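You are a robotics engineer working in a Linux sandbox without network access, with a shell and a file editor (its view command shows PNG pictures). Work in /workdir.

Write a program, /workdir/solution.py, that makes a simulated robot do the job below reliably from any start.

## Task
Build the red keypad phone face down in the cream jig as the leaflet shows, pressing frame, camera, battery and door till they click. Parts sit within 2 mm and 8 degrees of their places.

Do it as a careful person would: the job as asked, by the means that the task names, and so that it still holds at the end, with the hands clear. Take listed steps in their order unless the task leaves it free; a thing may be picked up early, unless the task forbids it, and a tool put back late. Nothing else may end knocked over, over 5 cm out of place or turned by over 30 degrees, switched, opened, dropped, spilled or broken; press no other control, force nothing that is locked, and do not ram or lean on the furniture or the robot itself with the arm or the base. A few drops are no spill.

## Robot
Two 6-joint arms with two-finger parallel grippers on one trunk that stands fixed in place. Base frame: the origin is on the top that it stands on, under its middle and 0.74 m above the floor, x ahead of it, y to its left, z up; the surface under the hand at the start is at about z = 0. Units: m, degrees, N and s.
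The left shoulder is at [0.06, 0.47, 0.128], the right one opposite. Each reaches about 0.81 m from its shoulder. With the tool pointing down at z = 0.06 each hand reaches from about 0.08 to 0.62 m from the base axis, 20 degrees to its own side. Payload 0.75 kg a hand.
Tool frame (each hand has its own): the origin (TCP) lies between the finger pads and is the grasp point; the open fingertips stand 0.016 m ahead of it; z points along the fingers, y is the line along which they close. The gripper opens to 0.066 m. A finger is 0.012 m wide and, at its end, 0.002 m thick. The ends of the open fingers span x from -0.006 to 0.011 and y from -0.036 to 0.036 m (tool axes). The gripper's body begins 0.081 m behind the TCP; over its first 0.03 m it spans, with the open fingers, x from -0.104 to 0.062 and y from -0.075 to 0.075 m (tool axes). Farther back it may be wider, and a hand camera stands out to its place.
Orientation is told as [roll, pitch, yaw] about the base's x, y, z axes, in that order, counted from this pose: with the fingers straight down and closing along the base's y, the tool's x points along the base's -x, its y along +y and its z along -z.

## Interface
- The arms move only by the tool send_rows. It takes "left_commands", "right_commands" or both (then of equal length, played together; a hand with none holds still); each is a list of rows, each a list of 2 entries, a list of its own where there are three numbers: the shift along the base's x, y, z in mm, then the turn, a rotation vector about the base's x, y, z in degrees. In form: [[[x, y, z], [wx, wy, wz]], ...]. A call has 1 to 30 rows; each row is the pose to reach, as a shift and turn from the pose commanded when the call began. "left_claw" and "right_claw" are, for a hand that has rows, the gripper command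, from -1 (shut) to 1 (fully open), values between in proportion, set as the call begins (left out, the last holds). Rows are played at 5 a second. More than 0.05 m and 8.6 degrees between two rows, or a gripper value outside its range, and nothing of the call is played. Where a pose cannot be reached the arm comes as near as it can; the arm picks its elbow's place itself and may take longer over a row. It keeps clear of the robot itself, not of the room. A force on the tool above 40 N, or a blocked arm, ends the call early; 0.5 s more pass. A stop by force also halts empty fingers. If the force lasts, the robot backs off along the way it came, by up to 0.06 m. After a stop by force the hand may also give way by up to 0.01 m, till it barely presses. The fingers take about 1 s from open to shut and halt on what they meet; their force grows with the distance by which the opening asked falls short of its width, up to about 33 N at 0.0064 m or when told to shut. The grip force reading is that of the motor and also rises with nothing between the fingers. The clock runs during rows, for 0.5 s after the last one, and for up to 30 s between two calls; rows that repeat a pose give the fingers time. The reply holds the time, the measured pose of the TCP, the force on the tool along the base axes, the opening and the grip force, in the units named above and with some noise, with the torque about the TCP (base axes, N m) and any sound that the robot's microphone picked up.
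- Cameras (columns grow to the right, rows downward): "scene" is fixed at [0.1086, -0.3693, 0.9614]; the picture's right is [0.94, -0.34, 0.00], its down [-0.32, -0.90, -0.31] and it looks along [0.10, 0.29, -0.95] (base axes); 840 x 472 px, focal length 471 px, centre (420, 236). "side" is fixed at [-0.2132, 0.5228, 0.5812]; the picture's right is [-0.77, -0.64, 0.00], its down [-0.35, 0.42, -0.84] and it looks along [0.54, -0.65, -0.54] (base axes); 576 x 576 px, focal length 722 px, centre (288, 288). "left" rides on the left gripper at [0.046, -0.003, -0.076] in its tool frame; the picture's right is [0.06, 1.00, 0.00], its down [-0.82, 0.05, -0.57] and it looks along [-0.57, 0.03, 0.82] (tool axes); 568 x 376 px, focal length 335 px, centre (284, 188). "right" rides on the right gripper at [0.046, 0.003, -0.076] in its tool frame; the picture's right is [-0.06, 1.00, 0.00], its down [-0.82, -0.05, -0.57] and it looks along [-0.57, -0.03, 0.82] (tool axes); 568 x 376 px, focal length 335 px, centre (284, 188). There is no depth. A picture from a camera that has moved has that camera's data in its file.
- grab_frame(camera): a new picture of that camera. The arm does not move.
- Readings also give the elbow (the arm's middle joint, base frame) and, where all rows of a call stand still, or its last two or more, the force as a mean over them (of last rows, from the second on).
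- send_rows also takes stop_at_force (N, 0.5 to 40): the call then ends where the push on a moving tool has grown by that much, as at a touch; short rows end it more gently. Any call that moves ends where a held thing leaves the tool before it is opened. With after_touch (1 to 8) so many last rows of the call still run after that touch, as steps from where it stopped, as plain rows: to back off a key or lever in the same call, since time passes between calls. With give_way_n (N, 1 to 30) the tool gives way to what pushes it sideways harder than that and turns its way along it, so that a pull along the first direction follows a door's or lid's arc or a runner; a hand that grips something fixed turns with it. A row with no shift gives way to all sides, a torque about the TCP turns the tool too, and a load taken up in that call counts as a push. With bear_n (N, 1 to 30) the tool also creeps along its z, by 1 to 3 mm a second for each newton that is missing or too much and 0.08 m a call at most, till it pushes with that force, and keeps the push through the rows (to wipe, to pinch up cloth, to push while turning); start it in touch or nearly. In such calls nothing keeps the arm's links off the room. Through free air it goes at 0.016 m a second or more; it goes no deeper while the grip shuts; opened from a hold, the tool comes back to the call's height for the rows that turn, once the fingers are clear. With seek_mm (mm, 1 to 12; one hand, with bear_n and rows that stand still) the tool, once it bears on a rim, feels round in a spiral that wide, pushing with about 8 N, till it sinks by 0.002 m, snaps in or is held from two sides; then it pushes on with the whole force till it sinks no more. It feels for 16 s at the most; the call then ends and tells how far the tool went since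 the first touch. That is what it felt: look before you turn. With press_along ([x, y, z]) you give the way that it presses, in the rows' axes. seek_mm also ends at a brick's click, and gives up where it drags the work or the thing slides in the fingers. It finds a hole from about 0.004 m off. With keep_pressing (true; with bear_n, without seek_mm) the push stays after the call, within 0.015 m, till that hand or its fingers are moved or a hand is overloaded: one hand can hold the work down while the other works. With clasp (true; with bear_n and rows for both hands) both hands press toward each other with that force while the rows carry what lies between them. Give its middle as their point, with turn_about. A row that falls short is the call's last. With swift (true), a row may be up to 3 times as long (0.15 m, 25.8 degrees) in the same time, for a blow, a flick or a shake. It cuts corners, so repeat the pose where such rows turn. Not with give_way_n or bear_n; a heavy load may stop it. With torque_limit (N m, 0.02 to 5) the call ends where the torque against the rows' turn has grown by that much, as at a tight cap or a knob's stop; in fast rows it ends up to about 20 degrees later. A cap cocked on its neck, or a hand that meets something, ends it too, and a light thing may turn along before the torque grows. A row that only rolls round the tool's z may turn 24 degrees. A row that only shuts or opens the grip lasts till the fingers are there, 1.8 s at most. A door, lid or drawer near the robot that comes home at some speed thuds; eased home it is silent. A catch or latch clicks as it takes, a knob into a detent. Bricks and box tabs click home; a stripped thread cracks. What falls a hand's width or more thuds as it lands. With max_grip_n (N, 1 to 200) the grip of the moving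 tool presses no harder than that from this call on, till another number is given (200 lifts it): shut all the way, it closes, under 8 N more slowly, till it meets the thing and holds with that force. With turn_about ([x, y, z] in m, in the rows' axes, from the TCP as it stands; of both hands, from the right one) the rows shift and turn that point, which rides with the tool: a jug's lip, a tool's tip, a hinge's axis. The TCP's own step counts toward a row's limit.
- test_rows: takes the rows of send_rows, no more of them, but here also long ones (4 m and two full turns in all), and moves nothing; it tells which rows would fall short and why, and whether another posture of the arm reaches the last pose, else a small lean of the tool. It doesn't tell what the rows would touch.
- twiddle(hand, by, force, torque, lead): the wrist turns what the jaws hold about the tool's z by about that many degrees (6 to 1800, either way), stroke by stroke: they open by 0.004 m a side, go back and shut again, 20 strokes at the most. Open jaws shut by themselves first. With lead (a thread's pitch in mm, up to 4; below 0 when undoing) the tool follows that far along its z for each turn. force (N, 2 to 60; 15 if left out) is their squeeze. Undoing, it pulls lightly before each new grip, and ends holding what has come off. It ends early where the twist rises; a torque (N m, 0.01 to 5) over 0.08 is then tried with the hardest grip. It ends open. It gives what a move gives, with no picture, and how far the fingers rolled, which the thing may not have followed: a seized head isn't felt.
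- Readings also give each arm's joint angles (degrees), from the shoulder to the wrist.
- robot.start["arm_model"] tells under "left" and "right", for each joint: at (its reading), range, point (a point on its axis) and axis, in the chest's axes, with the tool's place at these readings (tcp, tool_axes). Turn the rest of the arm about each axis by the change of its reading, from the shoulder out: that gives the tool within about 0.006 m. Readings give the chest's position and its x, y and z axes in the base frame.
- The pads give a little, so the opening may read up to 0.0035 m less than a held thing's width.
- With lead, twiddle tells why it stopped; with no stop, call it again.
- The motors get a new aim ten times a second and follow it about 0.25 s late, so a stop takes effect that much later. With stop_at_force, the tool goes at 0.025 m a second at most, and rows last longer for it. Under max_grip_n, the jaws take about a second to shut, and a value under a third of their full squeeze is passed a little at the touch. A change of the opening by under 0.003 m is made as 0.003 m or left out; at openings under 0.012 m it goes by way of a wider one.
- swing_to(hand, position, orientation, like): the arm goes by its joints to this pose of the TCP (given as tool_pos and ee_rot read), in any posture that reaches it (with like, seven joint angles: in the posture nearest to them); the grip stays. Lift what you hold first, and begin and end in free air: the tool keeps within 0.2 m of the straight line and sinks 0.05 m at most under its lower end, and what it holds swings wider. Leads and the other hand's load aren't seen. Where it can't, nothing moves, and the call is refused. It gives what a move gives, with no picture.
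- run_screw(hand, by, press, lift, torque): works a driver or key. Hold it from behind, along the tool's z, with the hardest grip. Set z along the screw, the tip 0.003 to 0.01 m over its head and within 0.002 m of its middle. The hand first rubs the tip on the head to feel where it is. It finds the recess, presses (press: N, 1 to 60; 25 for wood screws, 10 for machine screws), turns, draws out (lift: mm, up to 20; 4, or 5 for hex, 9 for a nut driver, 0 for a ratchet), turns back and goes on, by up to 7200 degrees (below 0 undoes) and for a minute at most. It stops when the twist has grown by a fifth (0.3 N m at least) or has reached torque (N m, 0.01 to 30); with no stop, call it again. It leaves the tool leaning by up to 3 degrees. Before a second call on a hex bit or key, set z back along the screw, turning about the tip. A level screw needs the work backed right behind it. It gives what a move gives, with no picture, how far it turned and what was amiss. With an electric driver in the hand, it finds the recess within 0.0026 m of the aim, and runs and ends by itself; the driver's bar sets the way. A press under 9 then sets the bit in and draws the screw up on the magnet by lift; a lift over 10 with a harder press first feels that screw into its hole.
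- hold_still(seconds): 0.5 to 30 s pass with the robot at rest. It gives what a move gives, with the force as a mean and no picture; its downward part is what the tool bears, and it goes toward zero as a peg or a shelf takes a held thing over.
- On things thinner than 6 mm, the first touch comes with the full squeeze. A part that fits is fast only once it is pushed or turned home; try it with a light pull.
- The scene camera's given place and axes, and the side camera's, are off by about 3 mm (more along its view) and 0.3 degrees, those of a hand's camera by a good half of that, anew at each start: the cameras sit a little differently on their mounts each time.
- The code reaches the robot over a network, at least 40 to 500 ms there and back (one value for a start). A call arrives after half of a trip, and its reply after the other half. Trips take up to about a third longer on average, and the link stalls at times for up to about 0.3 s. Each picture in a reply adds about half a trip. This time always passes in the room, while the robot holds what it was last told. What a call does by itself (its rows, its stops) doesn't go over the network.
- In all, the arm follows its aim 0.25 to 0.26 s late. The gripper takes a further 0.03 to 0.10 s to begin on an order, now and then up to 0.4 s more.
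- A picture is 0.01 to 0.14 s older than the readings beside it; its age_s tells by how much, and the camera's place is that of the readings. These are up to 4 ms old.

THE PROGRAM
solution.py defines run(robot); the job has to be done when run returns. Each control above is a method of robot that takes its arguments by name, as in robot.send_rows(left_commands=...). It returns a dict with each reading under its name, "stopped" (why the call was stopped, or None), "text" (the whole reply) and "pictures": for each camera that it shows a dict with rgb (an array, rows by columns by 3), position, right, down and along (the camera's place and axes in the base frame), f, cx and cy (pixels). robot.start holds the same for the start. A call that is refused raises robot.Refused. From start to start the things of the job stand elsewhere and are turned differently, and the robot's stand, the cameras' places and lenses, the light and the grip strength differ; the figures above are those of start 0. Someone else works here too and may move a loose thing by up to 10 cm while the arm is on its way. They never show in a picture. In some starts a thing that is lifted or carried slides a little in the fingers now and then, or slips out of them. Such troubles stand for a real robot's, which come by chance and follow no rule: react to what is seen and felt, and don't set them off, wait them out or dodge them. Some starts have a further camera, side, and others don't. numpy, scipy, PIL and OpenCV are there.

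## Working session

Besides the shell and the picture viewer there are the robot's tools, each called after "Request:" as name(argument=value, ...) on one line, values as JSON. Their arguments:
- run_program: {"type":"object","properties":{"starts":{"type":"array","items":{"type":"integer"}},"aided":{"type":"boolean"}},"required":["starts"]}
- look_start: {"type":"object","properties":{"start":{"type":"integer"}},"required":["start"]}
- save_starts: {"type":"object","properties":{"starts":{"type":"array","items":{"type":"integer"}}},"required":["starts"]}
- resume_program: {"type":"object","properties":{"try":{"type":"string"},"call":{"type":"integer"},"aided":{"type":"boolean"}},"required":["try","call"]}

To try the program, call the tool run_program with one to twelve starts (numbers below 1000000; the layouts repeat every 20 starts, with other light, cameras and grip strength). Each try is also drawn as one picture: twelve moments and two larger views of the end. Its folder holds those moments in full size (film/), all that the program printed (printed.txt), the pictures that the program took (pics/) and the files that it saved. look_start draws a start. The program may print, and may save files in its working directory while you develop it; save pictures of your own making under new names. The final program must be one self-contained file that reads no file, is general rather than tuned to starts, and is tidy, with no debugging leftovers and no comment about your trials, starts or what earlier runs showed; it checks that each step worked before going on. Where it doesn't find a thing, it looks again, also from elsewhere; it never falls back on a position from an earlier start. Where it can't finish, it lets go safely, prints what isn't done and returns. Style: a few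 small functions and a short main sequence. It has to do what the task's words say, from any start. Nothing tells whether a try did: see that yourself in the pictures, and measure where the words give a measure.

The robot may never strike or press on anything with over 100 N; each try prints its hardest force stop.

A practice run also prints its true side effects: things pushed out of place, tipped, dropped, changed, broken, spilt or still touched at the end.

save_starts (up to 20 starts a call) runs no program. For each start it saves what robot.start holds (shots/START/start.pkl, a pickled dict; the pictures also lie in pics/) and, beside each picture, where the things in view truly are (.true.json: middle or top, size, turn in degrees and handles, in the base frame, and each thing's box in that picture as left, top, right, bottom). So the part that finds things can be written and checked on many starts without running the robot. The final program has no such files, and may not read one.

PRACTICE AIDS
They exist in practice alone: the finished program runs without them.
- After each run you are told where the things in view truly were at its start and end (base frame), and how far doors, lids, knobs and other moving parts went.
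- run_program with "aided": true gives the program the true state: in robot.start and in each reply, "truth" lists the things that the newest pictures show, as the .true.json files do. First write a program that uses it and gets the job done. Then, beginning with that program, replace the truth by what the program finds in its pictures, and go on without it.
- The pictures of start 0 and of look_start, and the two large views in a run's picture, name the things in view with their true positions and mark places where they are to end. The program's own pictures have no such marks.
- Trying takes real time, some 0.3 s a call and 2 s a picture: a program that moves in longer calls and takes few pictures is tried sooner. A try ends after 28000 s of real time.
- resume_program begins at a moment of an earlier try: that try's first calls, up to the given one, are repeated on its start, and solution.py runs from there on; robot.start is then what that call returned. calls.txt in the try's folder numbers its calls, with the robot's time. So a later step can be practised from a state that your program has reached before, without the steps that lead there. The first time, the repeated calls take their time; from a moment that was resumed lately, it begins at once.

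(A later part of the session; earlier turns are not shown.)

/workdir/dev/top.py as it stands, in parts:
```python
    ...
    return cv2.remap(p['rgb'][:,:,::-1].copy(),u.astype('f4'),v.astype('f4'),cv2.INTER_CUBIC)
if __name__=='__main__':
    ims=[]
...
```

```bash
cd /workdir && cat > dev/base0.py <<'E'
import pickle, os, time
import numpy as np
import cv2
from scipy.spatial.transform import Rotation as Rot
R0 = np.diag([-1., 1., -1.])
def rpy(a): return Rot.from_euler('xyz', a, degrees=True).as_matrix() @ R0
LOG = []
class Arm:
    def __init__(s, robot, side):
        s.robot, s.side = robot, side
        s.read(robot.start)
        s.cp, s.cR = s.p.copy(), s.R.copy()
    def read(s, r):
        s.r = r
        s.p = np.array(r[s.side + '_tool_pos']); s.R = rpy(r[s.side + '_ee_rot'])
    def go(s, p, R, claw=None, step=0.03, hold=1, **kw):
        d = np.array(p) - s.cp; w = Rot.from_matrix(R @ s.cR.T).as_rotvec(degrees=True)
        n = int(max(1, np.ceil(np.linalg.norm(d) / step), np.ceil(np.linalg.norm(w) / 8)))
        rows = [[list(d * 1000 * k / n), list(w * k / n)] for k in list(range(1, n + 1)) + [n] * hold]
        a = {s.side + '_commands': rows}
        if claw is not None: a[s.side + '_claw'] = claw
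        r = s.robot.send_rows(**a, **kw)
        s.read(r); s.cp, s.cR = np.array(p, float), R.copy()
        return r
    def pic(s, tag='', cam=None):
        r = s.robot.grab_frame(camera=cam or s.side)
        LOG.append((tag, cam or s.side, r, s.r))
        return r
def dump():
    pickle.dump(LOG, open('log.pkl', 'wb'))
E
cat dev/base0.py > solution.py; cat >> solution.py <<'E'
def run(robot):
    print(os.getcwd(), os.path.exists('/workdir/dev/base0.py'), [a for a in dir(robot) if not a.startswith('_')])
    L, Rr = Arm(robot, 'left'), Arm(robot, 'right')
    r = Rr.go([0.3, -0.45, 0.25], rpy([0, 0, 0]))
    print(r['text'], list(r.keys()), list(r['pictures'].keys()))
    r = L.pic('t'); print(r['text'], list(r.keys()))
    lf = [t for t in robot.start['truth'] if 'leaflet' in t['name']][0]
    print(lf)
    c = np.array([0.512, -0.04, 0.0]); up = np.array([0.45, 0, 0.893]); n = np.array([-0.893, 0, 0.45])
    R = rpy([0, -28, 0])
    def view(A, h, y, dist):
        cam = c + up * h + np.array([0, y, 0]) + n * dist
        A.go(cam - R @ np.array([0.046, 0, -0.076]), R, hold=3)
        A.pic('leaf')
        print(A.p, A.cp)
    for y in (0.16, 0.055):
        for h in (0.2, 0.125, 0.05):
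            view(L, h + 0.03, y, 0.14)
    L.go([0.3, 0.4, 0.25], rpy([0, 0, 0]))
    for y in (-0.16, -0.055):
        for h in (0.2, 0.125, 0.05):
            view(Rr, h + 0.03, y, 0.14)
    dump()
E
```

```text
(no output)
```

Request:
run_program(starts=[0], aided=true)

```text
start 0: the program ran to its end; ended at 31 s after 27 calls; force stops 0; side effects: none; picture: runs/003_start0/film.png
truly, at the start (base frame, m): front housing middle [0.211, 0.177, 0.02], turned -85.0 degrees; rubber keymat middle [0.286, 0.221, 0.018], turned -85.0 degrees; display module middle [0.292, 0.145, 0.018], turned -85.0 degrees; earpiece middle [0.202, -0.135, 0.018], turned -71.0 degrees; microphone middle [0.218, -0.182, 0.018], turned -71.0 degrees; keypad circuit board middle [0.368, 0.191, 0.017], turned -85.0 degrees; loudspeaker middle [0.272, -0.111, 0.018], turned -71.0 degrees; vibration motor middle [0.29, -0.163, 0.018], turned -71.0 degrees; sim card middle [0.306, -0.211, 0.016], turned -71.0 degrees; middle frame middle [0.235, -0.363, 0.005], turned 177.0 degrees; camera module middle [0.234, -0.23, 0.019], turned -71.0 degrees; keypad battery middle [0.362, -0.133, 0.019], turned -71.0 degrees; battery door middle [0.39, 0.03, 0.004], turned 2.0 degrees; housing parts rest middle [0.291, 0.184, 0.008], turned -85.0 degrees; small parts rest middle [0.296, -0.156, 0.008], turned -71.0 degrees; keypad phone leaflet middle [0.609, -0.037, 0.133], turned -88.0 degrees
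truly, at the end (base frame, m): front housing middle [0.211, 0.177, 0.02], turned -85.0 degrees; rubber keymat middle [0.286, 0.221, 0.018], turned -85.0 degrees; display module middle [0.292, 0.145, 0.018], turned -85.0 degrees; earpiece middle [0.202, -0.135, 0.018], turned -71.0 degrees; microphone middle [0.218, -0.182, 0.018], turned -71.0 degrees; keypad circuit board middle [0.368, 0.191, 0.017], turned -85.0 degrees; loudspeaker middle [0.272, -0.111, 0.018], turned -71.0 degrees; vibration motor middle [0.29, -0.163, 0.018], turned -71.0 degrees; sim card middle [0.306, -0.211, 0.016], turned -71.0 degrees; middle frame middle [0.235, -0.363, 0.005], turned 177.0 degrees; camera module middle [0.234, -0.23, 0.019], turned -71.0 degrees; keypad battery middle [0.362, -0.133, 0.019], turned -71.0 degrees; battery door middle [0.39, 0.03, 0.004], turned 2.0 degrees; keypad phone leaflet middle [0.609, -0.037, 0.133], turned -88.0 degrees; spring plate middle [0.24, 0.46, 0.018], turned -90.0 degrees; copper contact plate middle [0.318, 0.46, 0.021], turned -90.0 degrees
/workdir/runs/003_start0 True ['Refused', 'start']
t: 1.8
left_tool_pos: [0.3427, 0.0791, 0.2084]
left_ee_rot: [1.0, 1.0, -0.4]
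left_wrist_force: [0.1, 1.5, -0.7]
left_ft_torque: [-0.03, -0.08, 0.0]
left_gripper_width: 0.0659
left_grasp_force: 0.0
left_joint angles: [54.0, 27.2, 0.0, 55.1, 0.2, 99.1, 53.6]
left_elbow: [0.172, 0.3161, 0.368]
right_tool_pos: [0.3014, -0.4505, 0.251]
right_ee_rot: [0.1, -0.1, 0.3]
right_wrist_force: [3.8, 1.3, 2.0]
right_ft_torque: [-0.02, -0.06, -0.04]
right_gripper_width: 0.0659
right_grasp_force: 0.0
right_joint angles: [4.6, -22.0, 0.0, 107.8, 0.1, 94.2, 4.3]
right_elbow: [0.003, -0.4751, 0.4278]
right joints allow a turn about the tool's z of: [170.0, -180.0]
chest position: [0.0001, -0.0, 0.128]
chest axes: [[1.0, 0.0, 0.0], [0.0, 1.0, 0.0], [0.0, 0.0, 1.0]] ['stopped', 'text', 't', 'left_tool_pos', 'left_ee_rot', 'left_wrist_force', 'left_ft_torque', 'left_gripper_width', 'left_grasp_force', 'left_joint angles', 'left_elbow', 'right_tool_pos', 'right_ee_rot', 'right_wrist_force', 'right_ft_torque', 'right_gripper_width', 'right_grasp_force', 'right_joint angles', 'right_elbow', "right joints allow a turn about the tool's z of", 'chest position', 'chest axes', 'truth', 'pictures'] []
taken ['stopped', 'text', 'taken', 'truth', 'pictures']
{'name': 'keypad phone leaflet', 'centre': [0.609, -0.037, 0.133], 'size': [0.42, 0.193, 0.265], 'yaw': -88.0, 'tilt': 0, 'foot_top_z': [0.0, 0.265]}
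[0.5659 0.1193 0.2224] [0.56677543 0.12       0.22288167]
[0.5331 0.1238 0.1442] [0.53302543 0.12       0.15590667]
[0.4978 0.1251 0.08  ] [0.49927543 0.12       0.08893167]
[0.5415 0.0605 0.1706] [0.56677543 0.015      0.22288167]
[0.5064 0.0608 0.0918] [0.53302543 0.015      0.15590667]
[0.4722 0.0608 0.0253] [0.49927543 0.015      0.08893167]
[ 0.5672 -0.2017  0.2164] [ 0.56677543 -0.2         0.22288167]
[ 0.5339 -0.2017  0.1423] [ 0.53302543 -0.2         0.15590667]
[ 0.4993 -0.2025  0.0781] [ 0.49927543 -0.2         0.08893167]
[ 0.563  -0.1067  0.2086] [ 0.56677543 -0.095       0.22288167]
[ 0.5285 -0.1059  0.1279] [ 0.53302543 -0.095       0.15590667]
[ 0.4927 -0.1056  0.0624] [ 0.49927543 -0.095       0.08893167]
```

```bash
cd /workdir && ls runs/003_start0 runs/003_start0/pics | head -80; python3 - <<'E'
import pickle,cv2,numpy as np
L=pickle.load(open('runs/003_start0/log.pkl','rb'))
ims=[cv2.rotate(x[2]['pictures'][x[1]]['rgb'][:,:,::-1],cv2.ROTATE_180) for x in L[1:]]
print(len(ims))
cols=[np.vstack(ims[i:i+3]) for i in (0,3,9,6)]
cv2.imwrite('dev/a.png',np.hstack(cols[:2]));cv2.imwrite('dev/b.png',np.hstack(cols[2:]))
E
```

```text
runs/003_start0:
calls.txt
film
film.png
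log.pkl
pics
printed.txt
solution.py

runs/003_start0/pics:
000_left.json
000_left.png
000_right.json
000_right.png
000_scene.json
000_scene.png
000_side.json
000_side.png
002_left.json
002_left.png
004_left.json
004_left.png
007_left.json
007_left.png
009_left.json
009_left.png
011_left.json
011_left.png
014_left.json
014_left.png
016_left.json
016_left.png
020_right.json
020_right.png
023_right.json
023_right.png
025_right.json
025_right.png
027_right.json
027_right.png
030_right.json
030_right.png
032_right.json
032_right.png
12
```

View /workdir/dev/a.png

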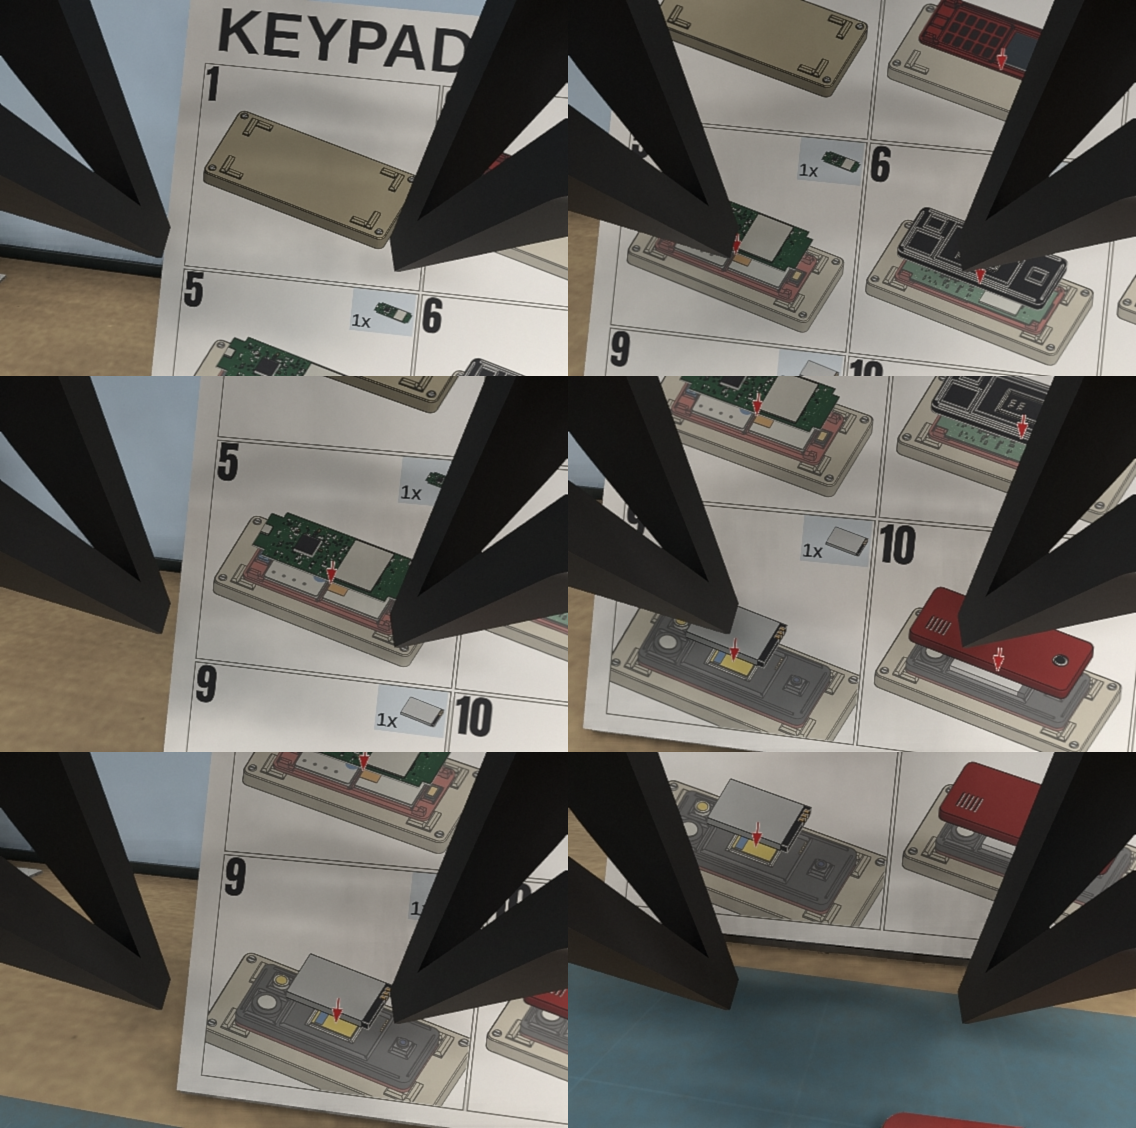

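View /workdir/dev/b.png

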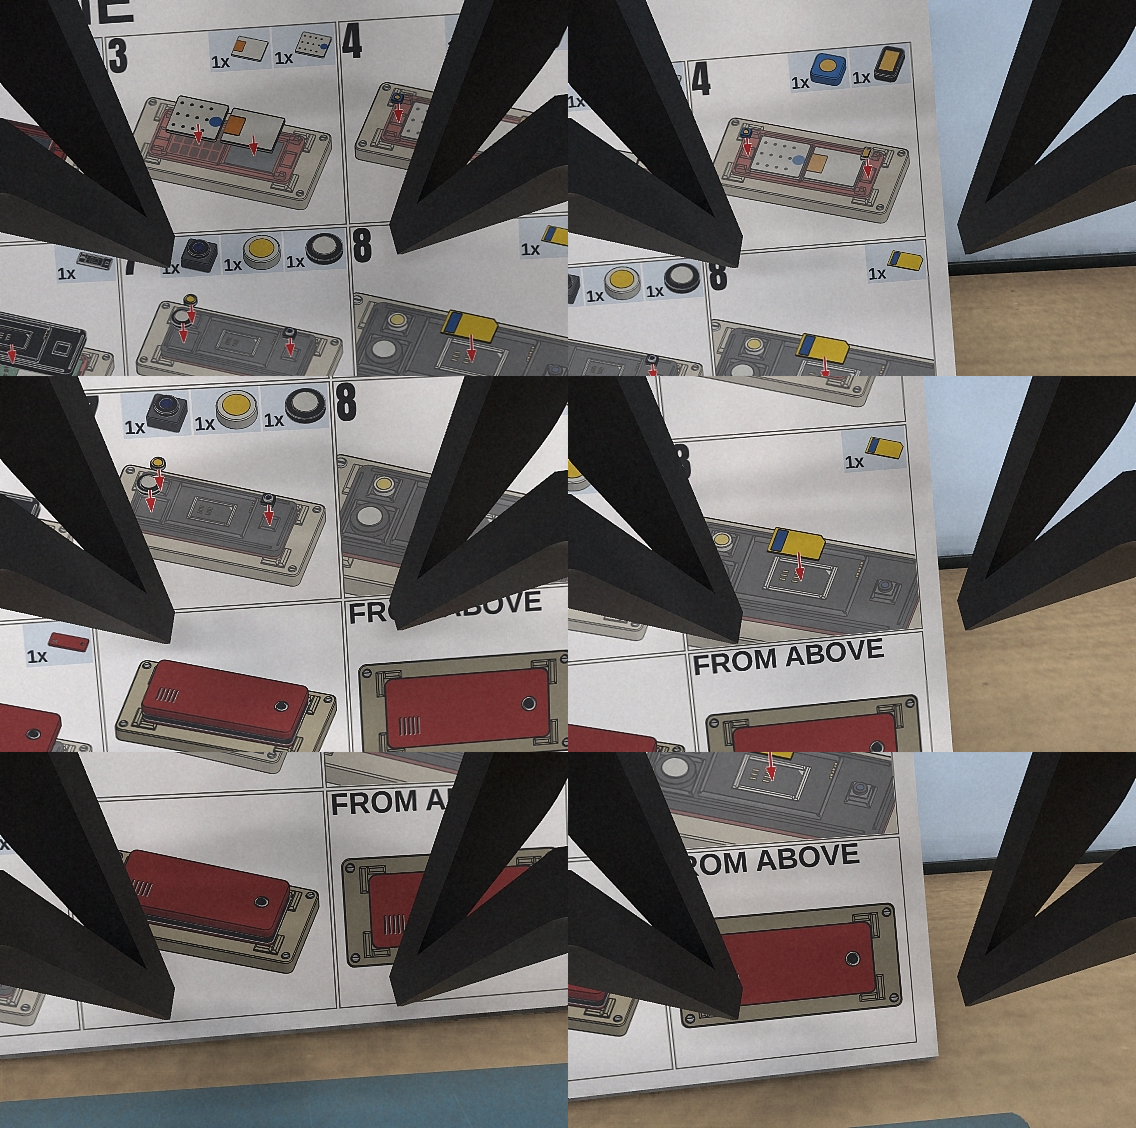

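View /workdir/runs/003_start0/film.png

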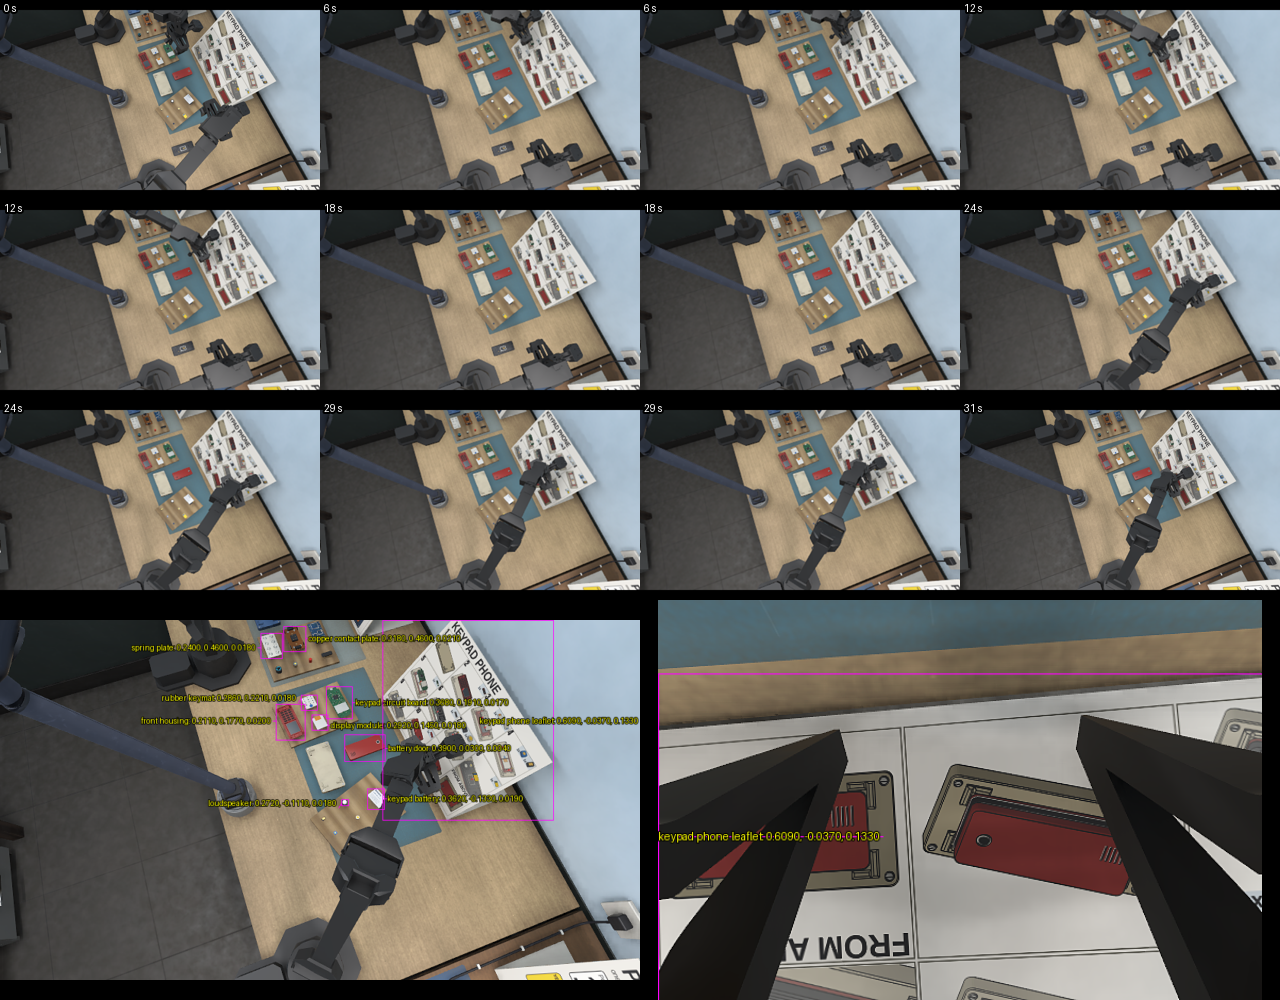

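```bash
cd /workdir && ls runs/003_start0/film; head -12 runs/003_start0/calls.txt | cut -c1-300; python3 -c "
from PIL import Image
import glob
for f in sorted(glob.glob('runs/003_start0/film/*')): print(f, Image.open(f).size)
"
```

```text
00_0s.png
01_6s.png
02_6s.png
03_12s.png
04_12s.png
05_18s.png
06_18s.png
07_24s.png
08_24s.png
09_29s.png
10_29s.png
11_31s.png
1 1.8 s send_rows
2 1.8 s grab_frame
3 4.6 s send_rows
4 4.7 s grab_frame
5 6.5 s send_rows
6 6.5 s grab_frame
7 8.5 s send_rows
8 8.6 s grab_frame
9 10.3 s send_rows
10 10.3 s grab_frame
11 12.1 s send_rows
12 12.2 s grab_frame
runs/003_start0/film/00_0s.png (640, 400)
runs/003_start0/film/01_6s.png (640, 400)
runs/003_start0/film/02_6s.png (640, 400)
runs/003_start0/film/03_12s.png (640, 400)
runs/003_start0/film/04_12s.png (640, 400)
runs/003_start0/film/05_18s.png (640, 400)
runs/003_start0/film/06_18s.png (640, 400)
runs/003_start0/film/07_24s.png (640, 400)
runs/003_start0/film/08_24s.png (640, 400)
runs/003_start0/film/09_29s.png (640, 400)
runs/003_start0/film/10_29s.png (640, 400)
runs/003_start0/film/11_31s.png (640, 400)
```

```bash
cd /workdir && cat dev/base0.py > solution.py; cat >> solution.py <<'E'
CAM = np.array([0.046, 0, -0.076]); AL = np.array([-0.57, 0, 0.82])
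def run(robot):
    L, Rr = Arm(robot, 'left'), Arm(robot, 'right')
    T = {t['name']: t for t in robot.start['truth']}
    Rr.go([0.3, -0.5, 0.25], rpy([0, 0, 0]))
    def view(A, tag, c, yaw, pitch, dist, claw=None):
        R = rpy([0, pitch, yaw])
        cam = np.array(c) - R @ AL * dist
        p = cam - R @ CAM
        if A.cp[2] < 0.08: A.go(A.cp + [0, 0, 0.03], A.cR)
        A.go(p + [0, 0, 0.03], R, claw=claw)
        A.go(p, R, hold=3)
        A.go(A.cp + (p - A.p), R, hold=3)
        A.pic(tag)
        print(tag, A.p - p)
    jig = [0.26, 0.01, 0.01]
    for n in ['front housing', 'keypad circuit board']:
        c = np.array(T[n]['centre'])
        view(L, n, c, -85, 35, 0.15)
        for d in (-0.035, 0, 0.035):
            view(L, n, c + [0, d, 0], -85, 35, 0.12)
        view(L, n, c, -85, 0, 0.125)
        view(L, n, c, 5, 0, 0.125)
    for n in ['rubber keymat', 'display module']:
        view(L, n, T[n]['centre'], -85, 35, 0.12)
        view(L, n, T[n]['centre'], -85, 0, 0.12)
    view(L, 'jig', jig, -90, 35, 0.18)
    view(L, 'jig', jig, -90, 0, 0.15)
    view(L, 'jig', jig, 0, 0, 0.15)
    view(L, 'jig', [0.26, 0.05, 0.01], -90, 0, 0.125)
    view(L, 'door', T['battery door']['centre'], 0, 0, 0.125)
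    view(L, 'door', T['battery door']['centre'], -90, 0, 0.125)
    L.go([0.3, 0.4, 0.2], rpy([0, 0, 0]))
    n = 'middle frame'
    c = np.array(T[n]['centre'])
    view(Rr, n, c, -3, 35, 0.15)
    for d in (-0.035, 0, 0.035):
        view(Rr, n, c + [d, 0, 0], -3, 35, 0.12)
    view(Rr, n, c, -3, 0, 0.125)
    view(Rr, n, c, 87, 0, 0.125)
    for n in ['camera module', 'microphone', 'earpiece', 'loudspeaker', 'vibration motor', 'sim card', 'keypad battery']:
        view(Rr, n, T[n]['centre'], 109, 35, 0.12)
        view(Rr, n, T[n]['centre'], 109, 0, 0.12)
    dump()
E
```

```text
(no output)
```

Request:
run_program(starts=[0], aided=true)

```text
start 0: the program ran to its end; ended at 245 s after 209 calls; force stops 0; side effects: none; picture: runs/004_start0/film.png
truly, at the start (base frame, m): front housing middle [0.211, 0.177, 0.02], turned -85.0 degrees; rubber keymat middle [0.286, 0.221, 0.018], turned -85.0 degrees; display module middle [0.292, 0.145, 0.018], turned -85.0 degrees; earpiece middle [0.202, -0.135, 0.018], turned -71.0 degrees; microphone middle [0.218, -0.182, 0.018], turned -71.0 degrees; keypad circuit board middle [0.368, 0.191, 0.017], turned -85.0 degrees; loudspeaker middle [0.272, -0.111, 0.018], turned -71.0 degrees; vibration motor middle [0.29, -0.163, 0.018], turned -71.0 degrees; sim card middle [0.306, -0.211, 0.016], turned -71.0 degrees; middle frame middle [0.235, -0.363, 0.005], turned 177.0 degrees; camera module middle [0.234, -0.23, 0.019], turned -71.0 degrees; keypad battery middle [0.362, -0.133, 0.019], turned -71.0 degrees; battery door middle [0.39, 0.03, 0.004], turned 2.0 degrees; housing parts rest middle [0.291, 0.184, 0.008], turned -85.0 degrees; small parts rest middle [0.296, -0.156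, 0.008], turned -71.0 degrees; keypad phone leaflet middle [0.609, -0.037, 0.133], turned -88.0 degrees
truly, at the end (base frame, m): front housing middle [0.211, 0.177, 0.02], turned -85.0 degrees; rubber keymat middle [0.286, 0.221, 0.018], turned -85.0 degrees; display module middle [0.292, 0.147, 0.018], turned -84.0 degrees; earpiece middle [0.202, -0.135, 0.018], turned -71.0 degrees; microphone middle [0.218, -0.182, 0.018], turned -71.0 degrees; keypad circuit board middle [0.369, 0.191, 0.017], turned -85.0 degrees; loudspeaker middle [0.272, -0.111, 0.018], turned -71.0 degrees; vibration motor middle [0.29, -0.163, 0.018], turned -71.0 degrees; sim card middle [0.306, -0.211, 0.016], turned -71.0 degrees; middle frame middle [0.235, -0.363, 0.005], turned 177.0 degrees; camera module middle [0.234, -0.23, 0.019], turned -71.0 degrees; keypad battery middle [0.362, -0.133, 0.019], turned -71.0 degrees; battery door middle [0.393, 0.009, 0.004], turned 4.0 degrees; small parts rest middle [0.296, -0.156, 0.008], turned -71.0 degrees; copper contact plate middle [0.318, 0.46, 0.021], turned -90.0 degrees; circuit parts rest middle [0.318, 0.425, 0.008], turned -90.0 degrees
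front housing [ 0.0010705   0.00032213 -0.00055642]
front housing [0.00057943 0.00012004 0.00060288]
front housing [-0.00052057 -0.00067996 -0.00019712]
front housing [-0.00022057 -0.00037996 -0.00029712]
front housing [-0.00039932  0.00024608  0.0002    ]
front housing [-0.00074608  0.00090068  0.0007    ]
keypad circuit board [-0.0004295  -0.00017787  0.00014358]
keypad circuit board [ 0.00057943  0.00102004 -0.00089712]
keypad circuit board [-5.20565531e-04  9.20038943e-04 -9.71179663e-05]
keypad circuit board [-7.20565531e-04 -7.79961057e-04 -9.71179663e-05]
keypad circuit board [-0.00139932  0.00044608 -0.0009    ]
keypad circuit board [-0.00014608  0.00040068 -0.0003    ]
rubber keymat [ 2.79434469e-04  1.22003894e-03 -9.71179663e-05]
rubber keymat [-0.00034771 -0.00021476 -0.0007    ]
display module [ 0.00017943  0.00072004 -0.00139712]
display module [-9.47711362e-04  8.52387627e-05 -1.70000000e-03]
jig [ 0.0024      0.01180407 -0.00071571]
jig [ 0.0015  0.0052 -0.0042]
jig [-0.001   0.0044 -0.0042]
jig [-1.00e-04  5.55e-03 -4.20e-03]
door [ 0.00315  0.0082  -0.0067 ]
door [ 0.0009   0.00585 -0.0059 ]
middle frame [ 7.91014903e-04 -8.25311192e-05  4.35846826e-05]
middle frame [-6.64516571e-06 -5.87894528e-04 -8.97117966e-04]
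middle frame [-0.00030665 -0.00018789 -0.00019712]
middle frame [0.00039335 0.00101211 0.00050288]
middle frame [0.0007154  0.00067852 0.0005    ]
middle frame [ 0.00042148 -0.0006846  -0.0004    ]
camera module [-0.00059092  0.0002012  -0.00029712]
camera module [ 0.00030727  0.00017962 -0.0003    ]
microphone [0.00100908 0.0001012  0.00070288]
microphone [-0.00099273 -0.00082038 -0.0008    ]
earpiece [ 0.00120908 -0.0008988  -0.00119712]
earpiece [-0.00099273  0.00037962  0.0003    ]
loudspeaker [ 0.00070908 -0.0002988  -0.00029712]
loudspeaker [-9.27266598e-05 -1.20383907e-04  2.00000000e-04]
vibration motor [ 0.00080908  0.0001012  -0.00039712]
vibration motor [-0.00059273  0.00017962 -0.0004    ]
sim card [-0.00039092 -0.0015988  -0.00139712]
sim card [-9.27266598e-05 -2.03839066e-05 -3.00000000e-04]
keypad battery [-0.00079092 -0.0013988  -0.00229712]
keypad battery [-0.00129273 -0.00092038 -0.0013    ]
```

```bash
cd /workdir && cat > dev/mont.py <<'E'
import pickle,cv2,numpy as np,sys
def load(run): return pickle.load(open(f'/workdir/runs/{run}/log.pkl','rb'))
def mont(ims,cols,out,labels=None):
    ims=[i.copy() for i in ims]
    if labels:
        for i,l in zip(ims,labels): cv2.putText(i,str(l),(4,14),0,0.5,(0,255,255),1)
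    h=max(i.shape[0] for i in ims); w=max(i.shape[1] for i in ims)
    ims=[np.pad(i,((0,h-i.shape[0]),(0,w-i.shape[1]),(0,0))) for i in ims]
    while len(ims)%cols: ims.append(np.zeros_like(ims[0]))
    cv2.imwrite(out,np.vstack([np.hstack(ims[i:i+cols]) for i in range(0,len(ims),cols)]))
def im(x): return x[2]['pictures'][x[1]]['rgb'][:,:,::-1].copy()
if __name__=='__main__':
    L=load(sys.argv[1]); idx=eval(sys.argv[2])
    mont([im(L[i]) for i in idx],3,'/workdir/dev/a.png',[f'{i} {L[i][0]}' for i in idx])
E
python3 dev/mont.py 004_start0 "[0,1,3,4,5,6,12,15,16,17,18,20]"
```

```text
(no output)
```

View /workdir/dev/a.png

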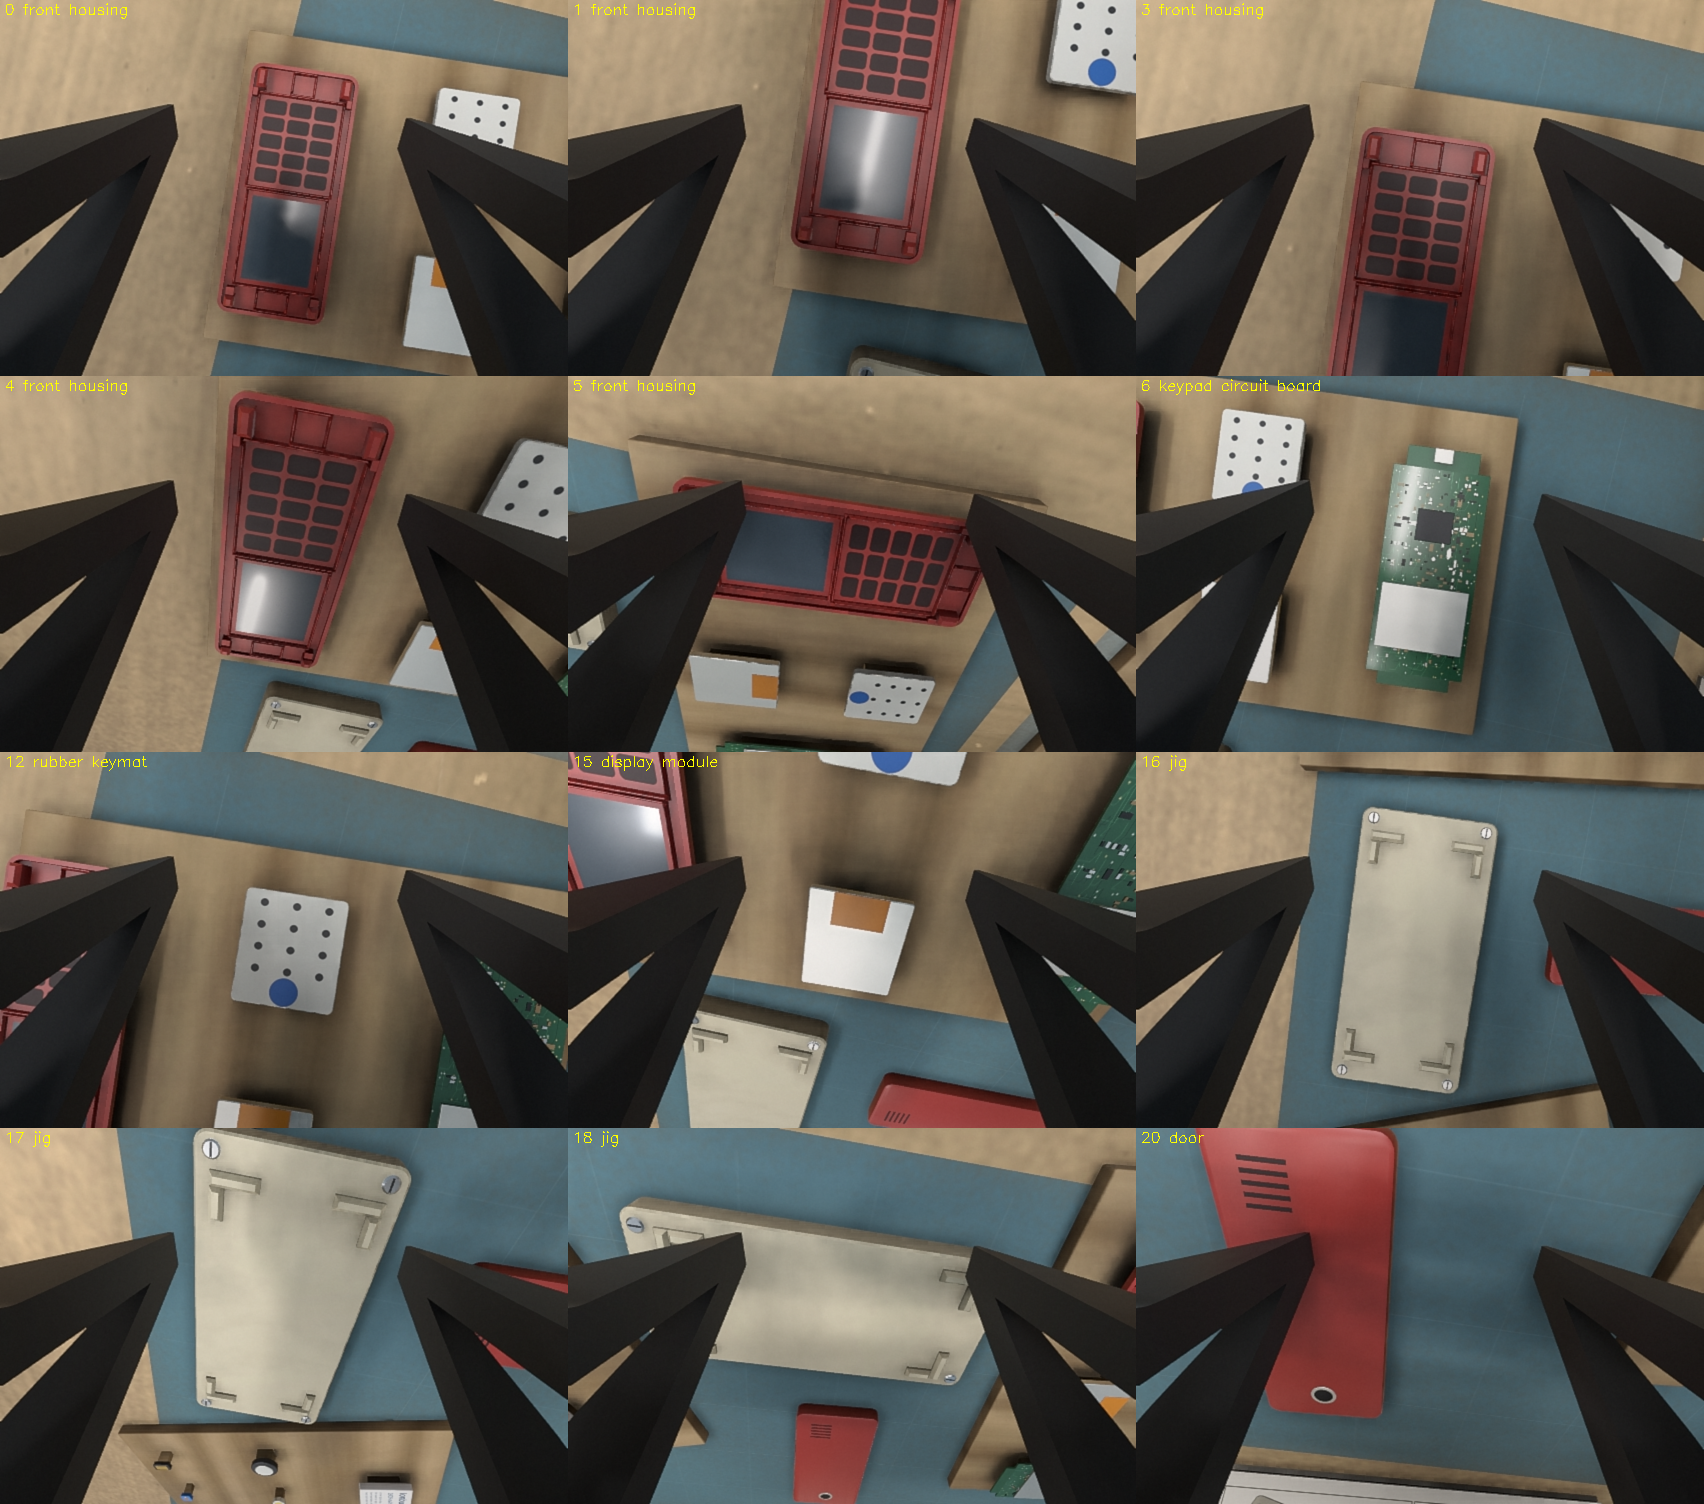

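```bash
cd /workdir && python3 dev/mont.py 004_start0 "[22,23,25,26,27,29,31,33,35,37,39,41]"
```

```text
(no output)
```

View /workdir/dev/a.png

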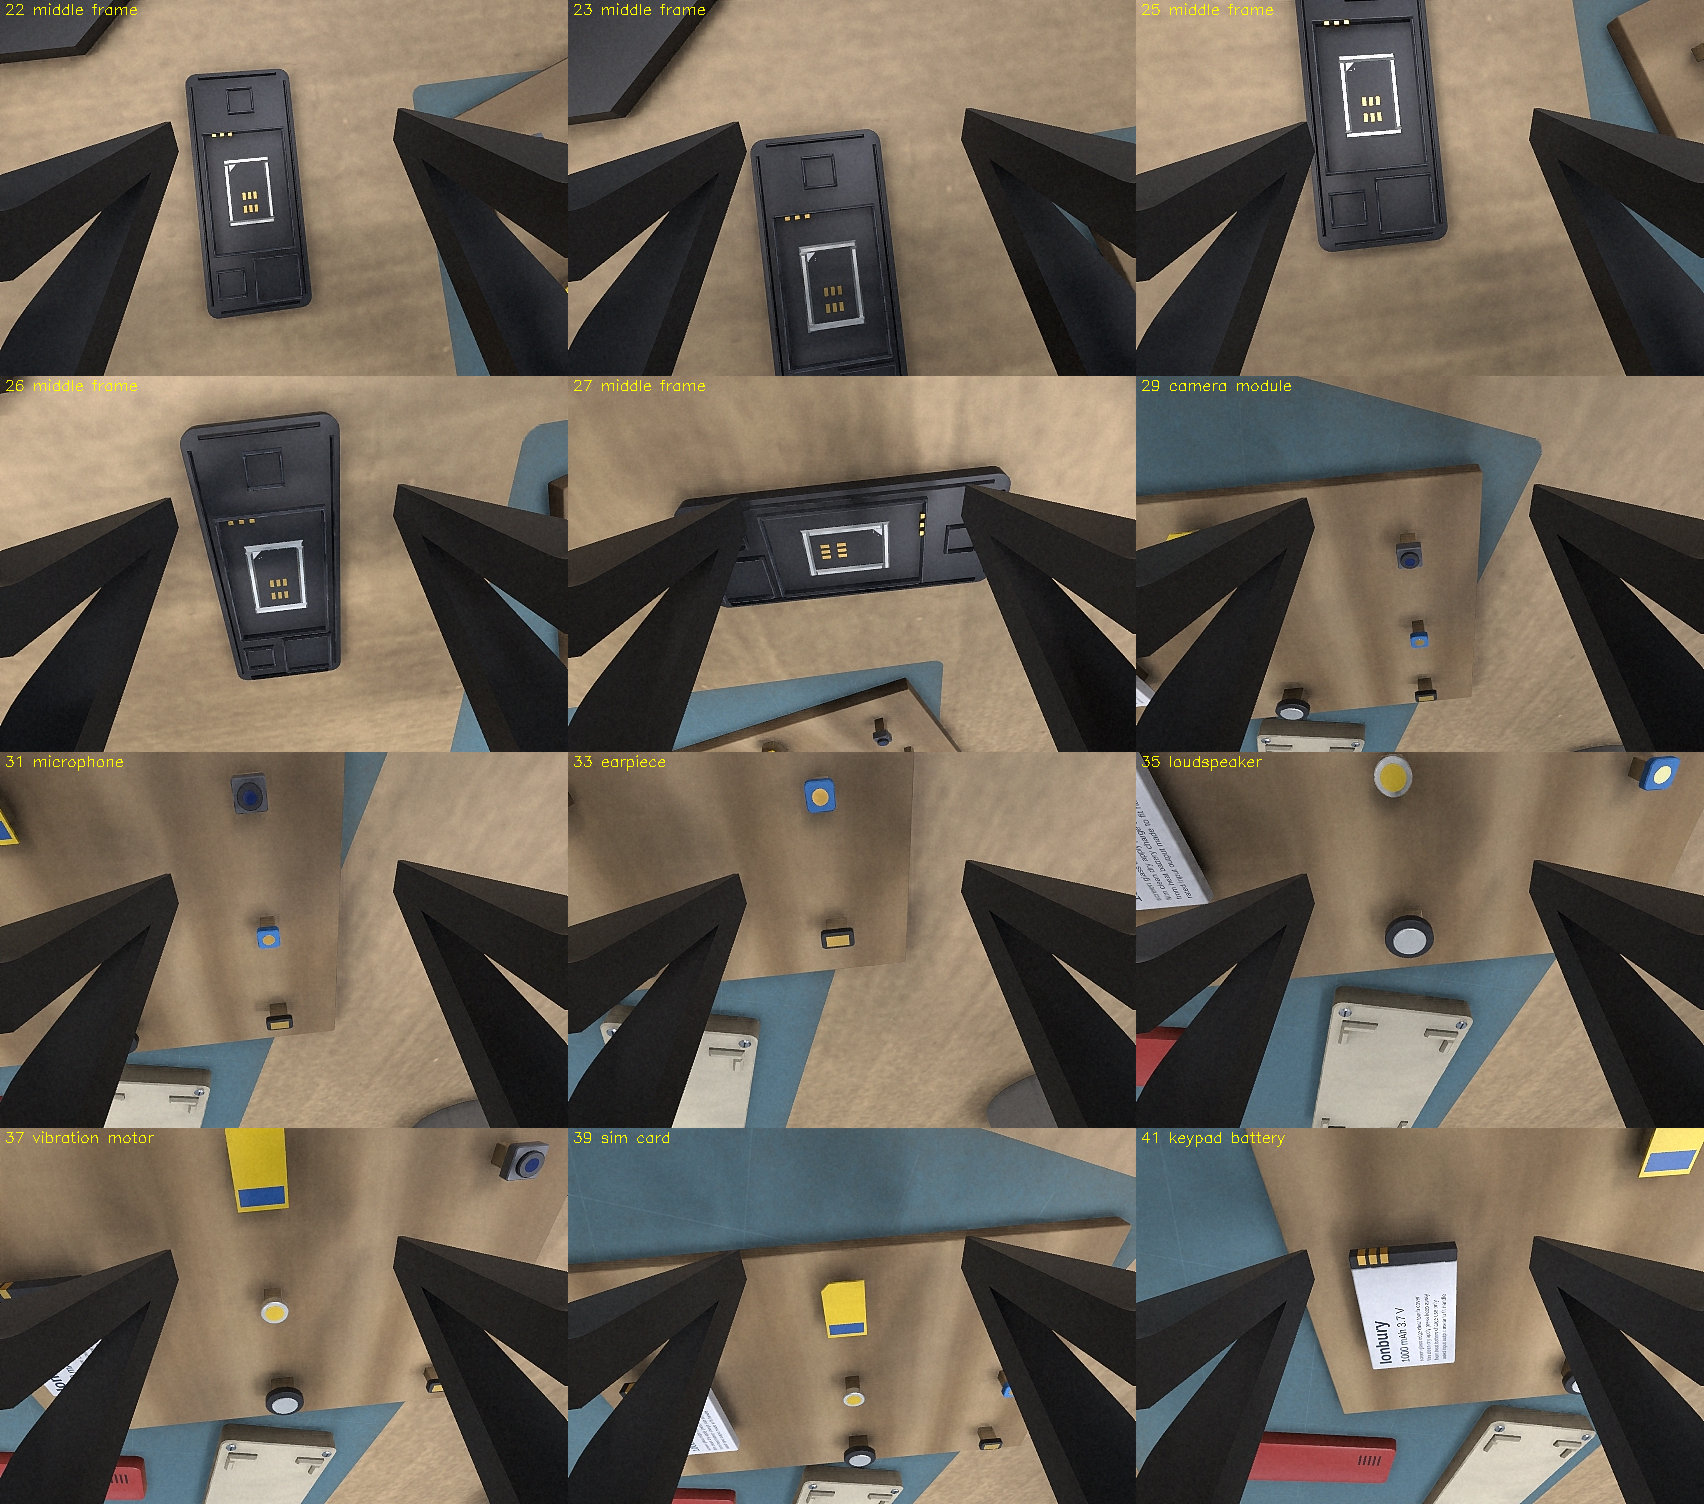

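```bash
cd /workdir && python3 - <<'E'
import sys; sys.path.insert(0,'dev')
from mont import *
L=load('004_start0')
def z(i,x0,y0,x1,y1,k,g=1.0):
    a=im(L[i])[y0:y1,x0:x1].astype('f4')/255
    a=(np.clip(a,0,1)**g*255).astype('u1')
    return cv2.resize(a,None,fx=k,fy=k,interpolation=cv2.INTER_CUBIC)
mont([z(4,205,5,405,300,4,0.6),z(26,165,25,365,320,4,0.5)],2,'dev/a.png')
E
```

```text
(no output)
```

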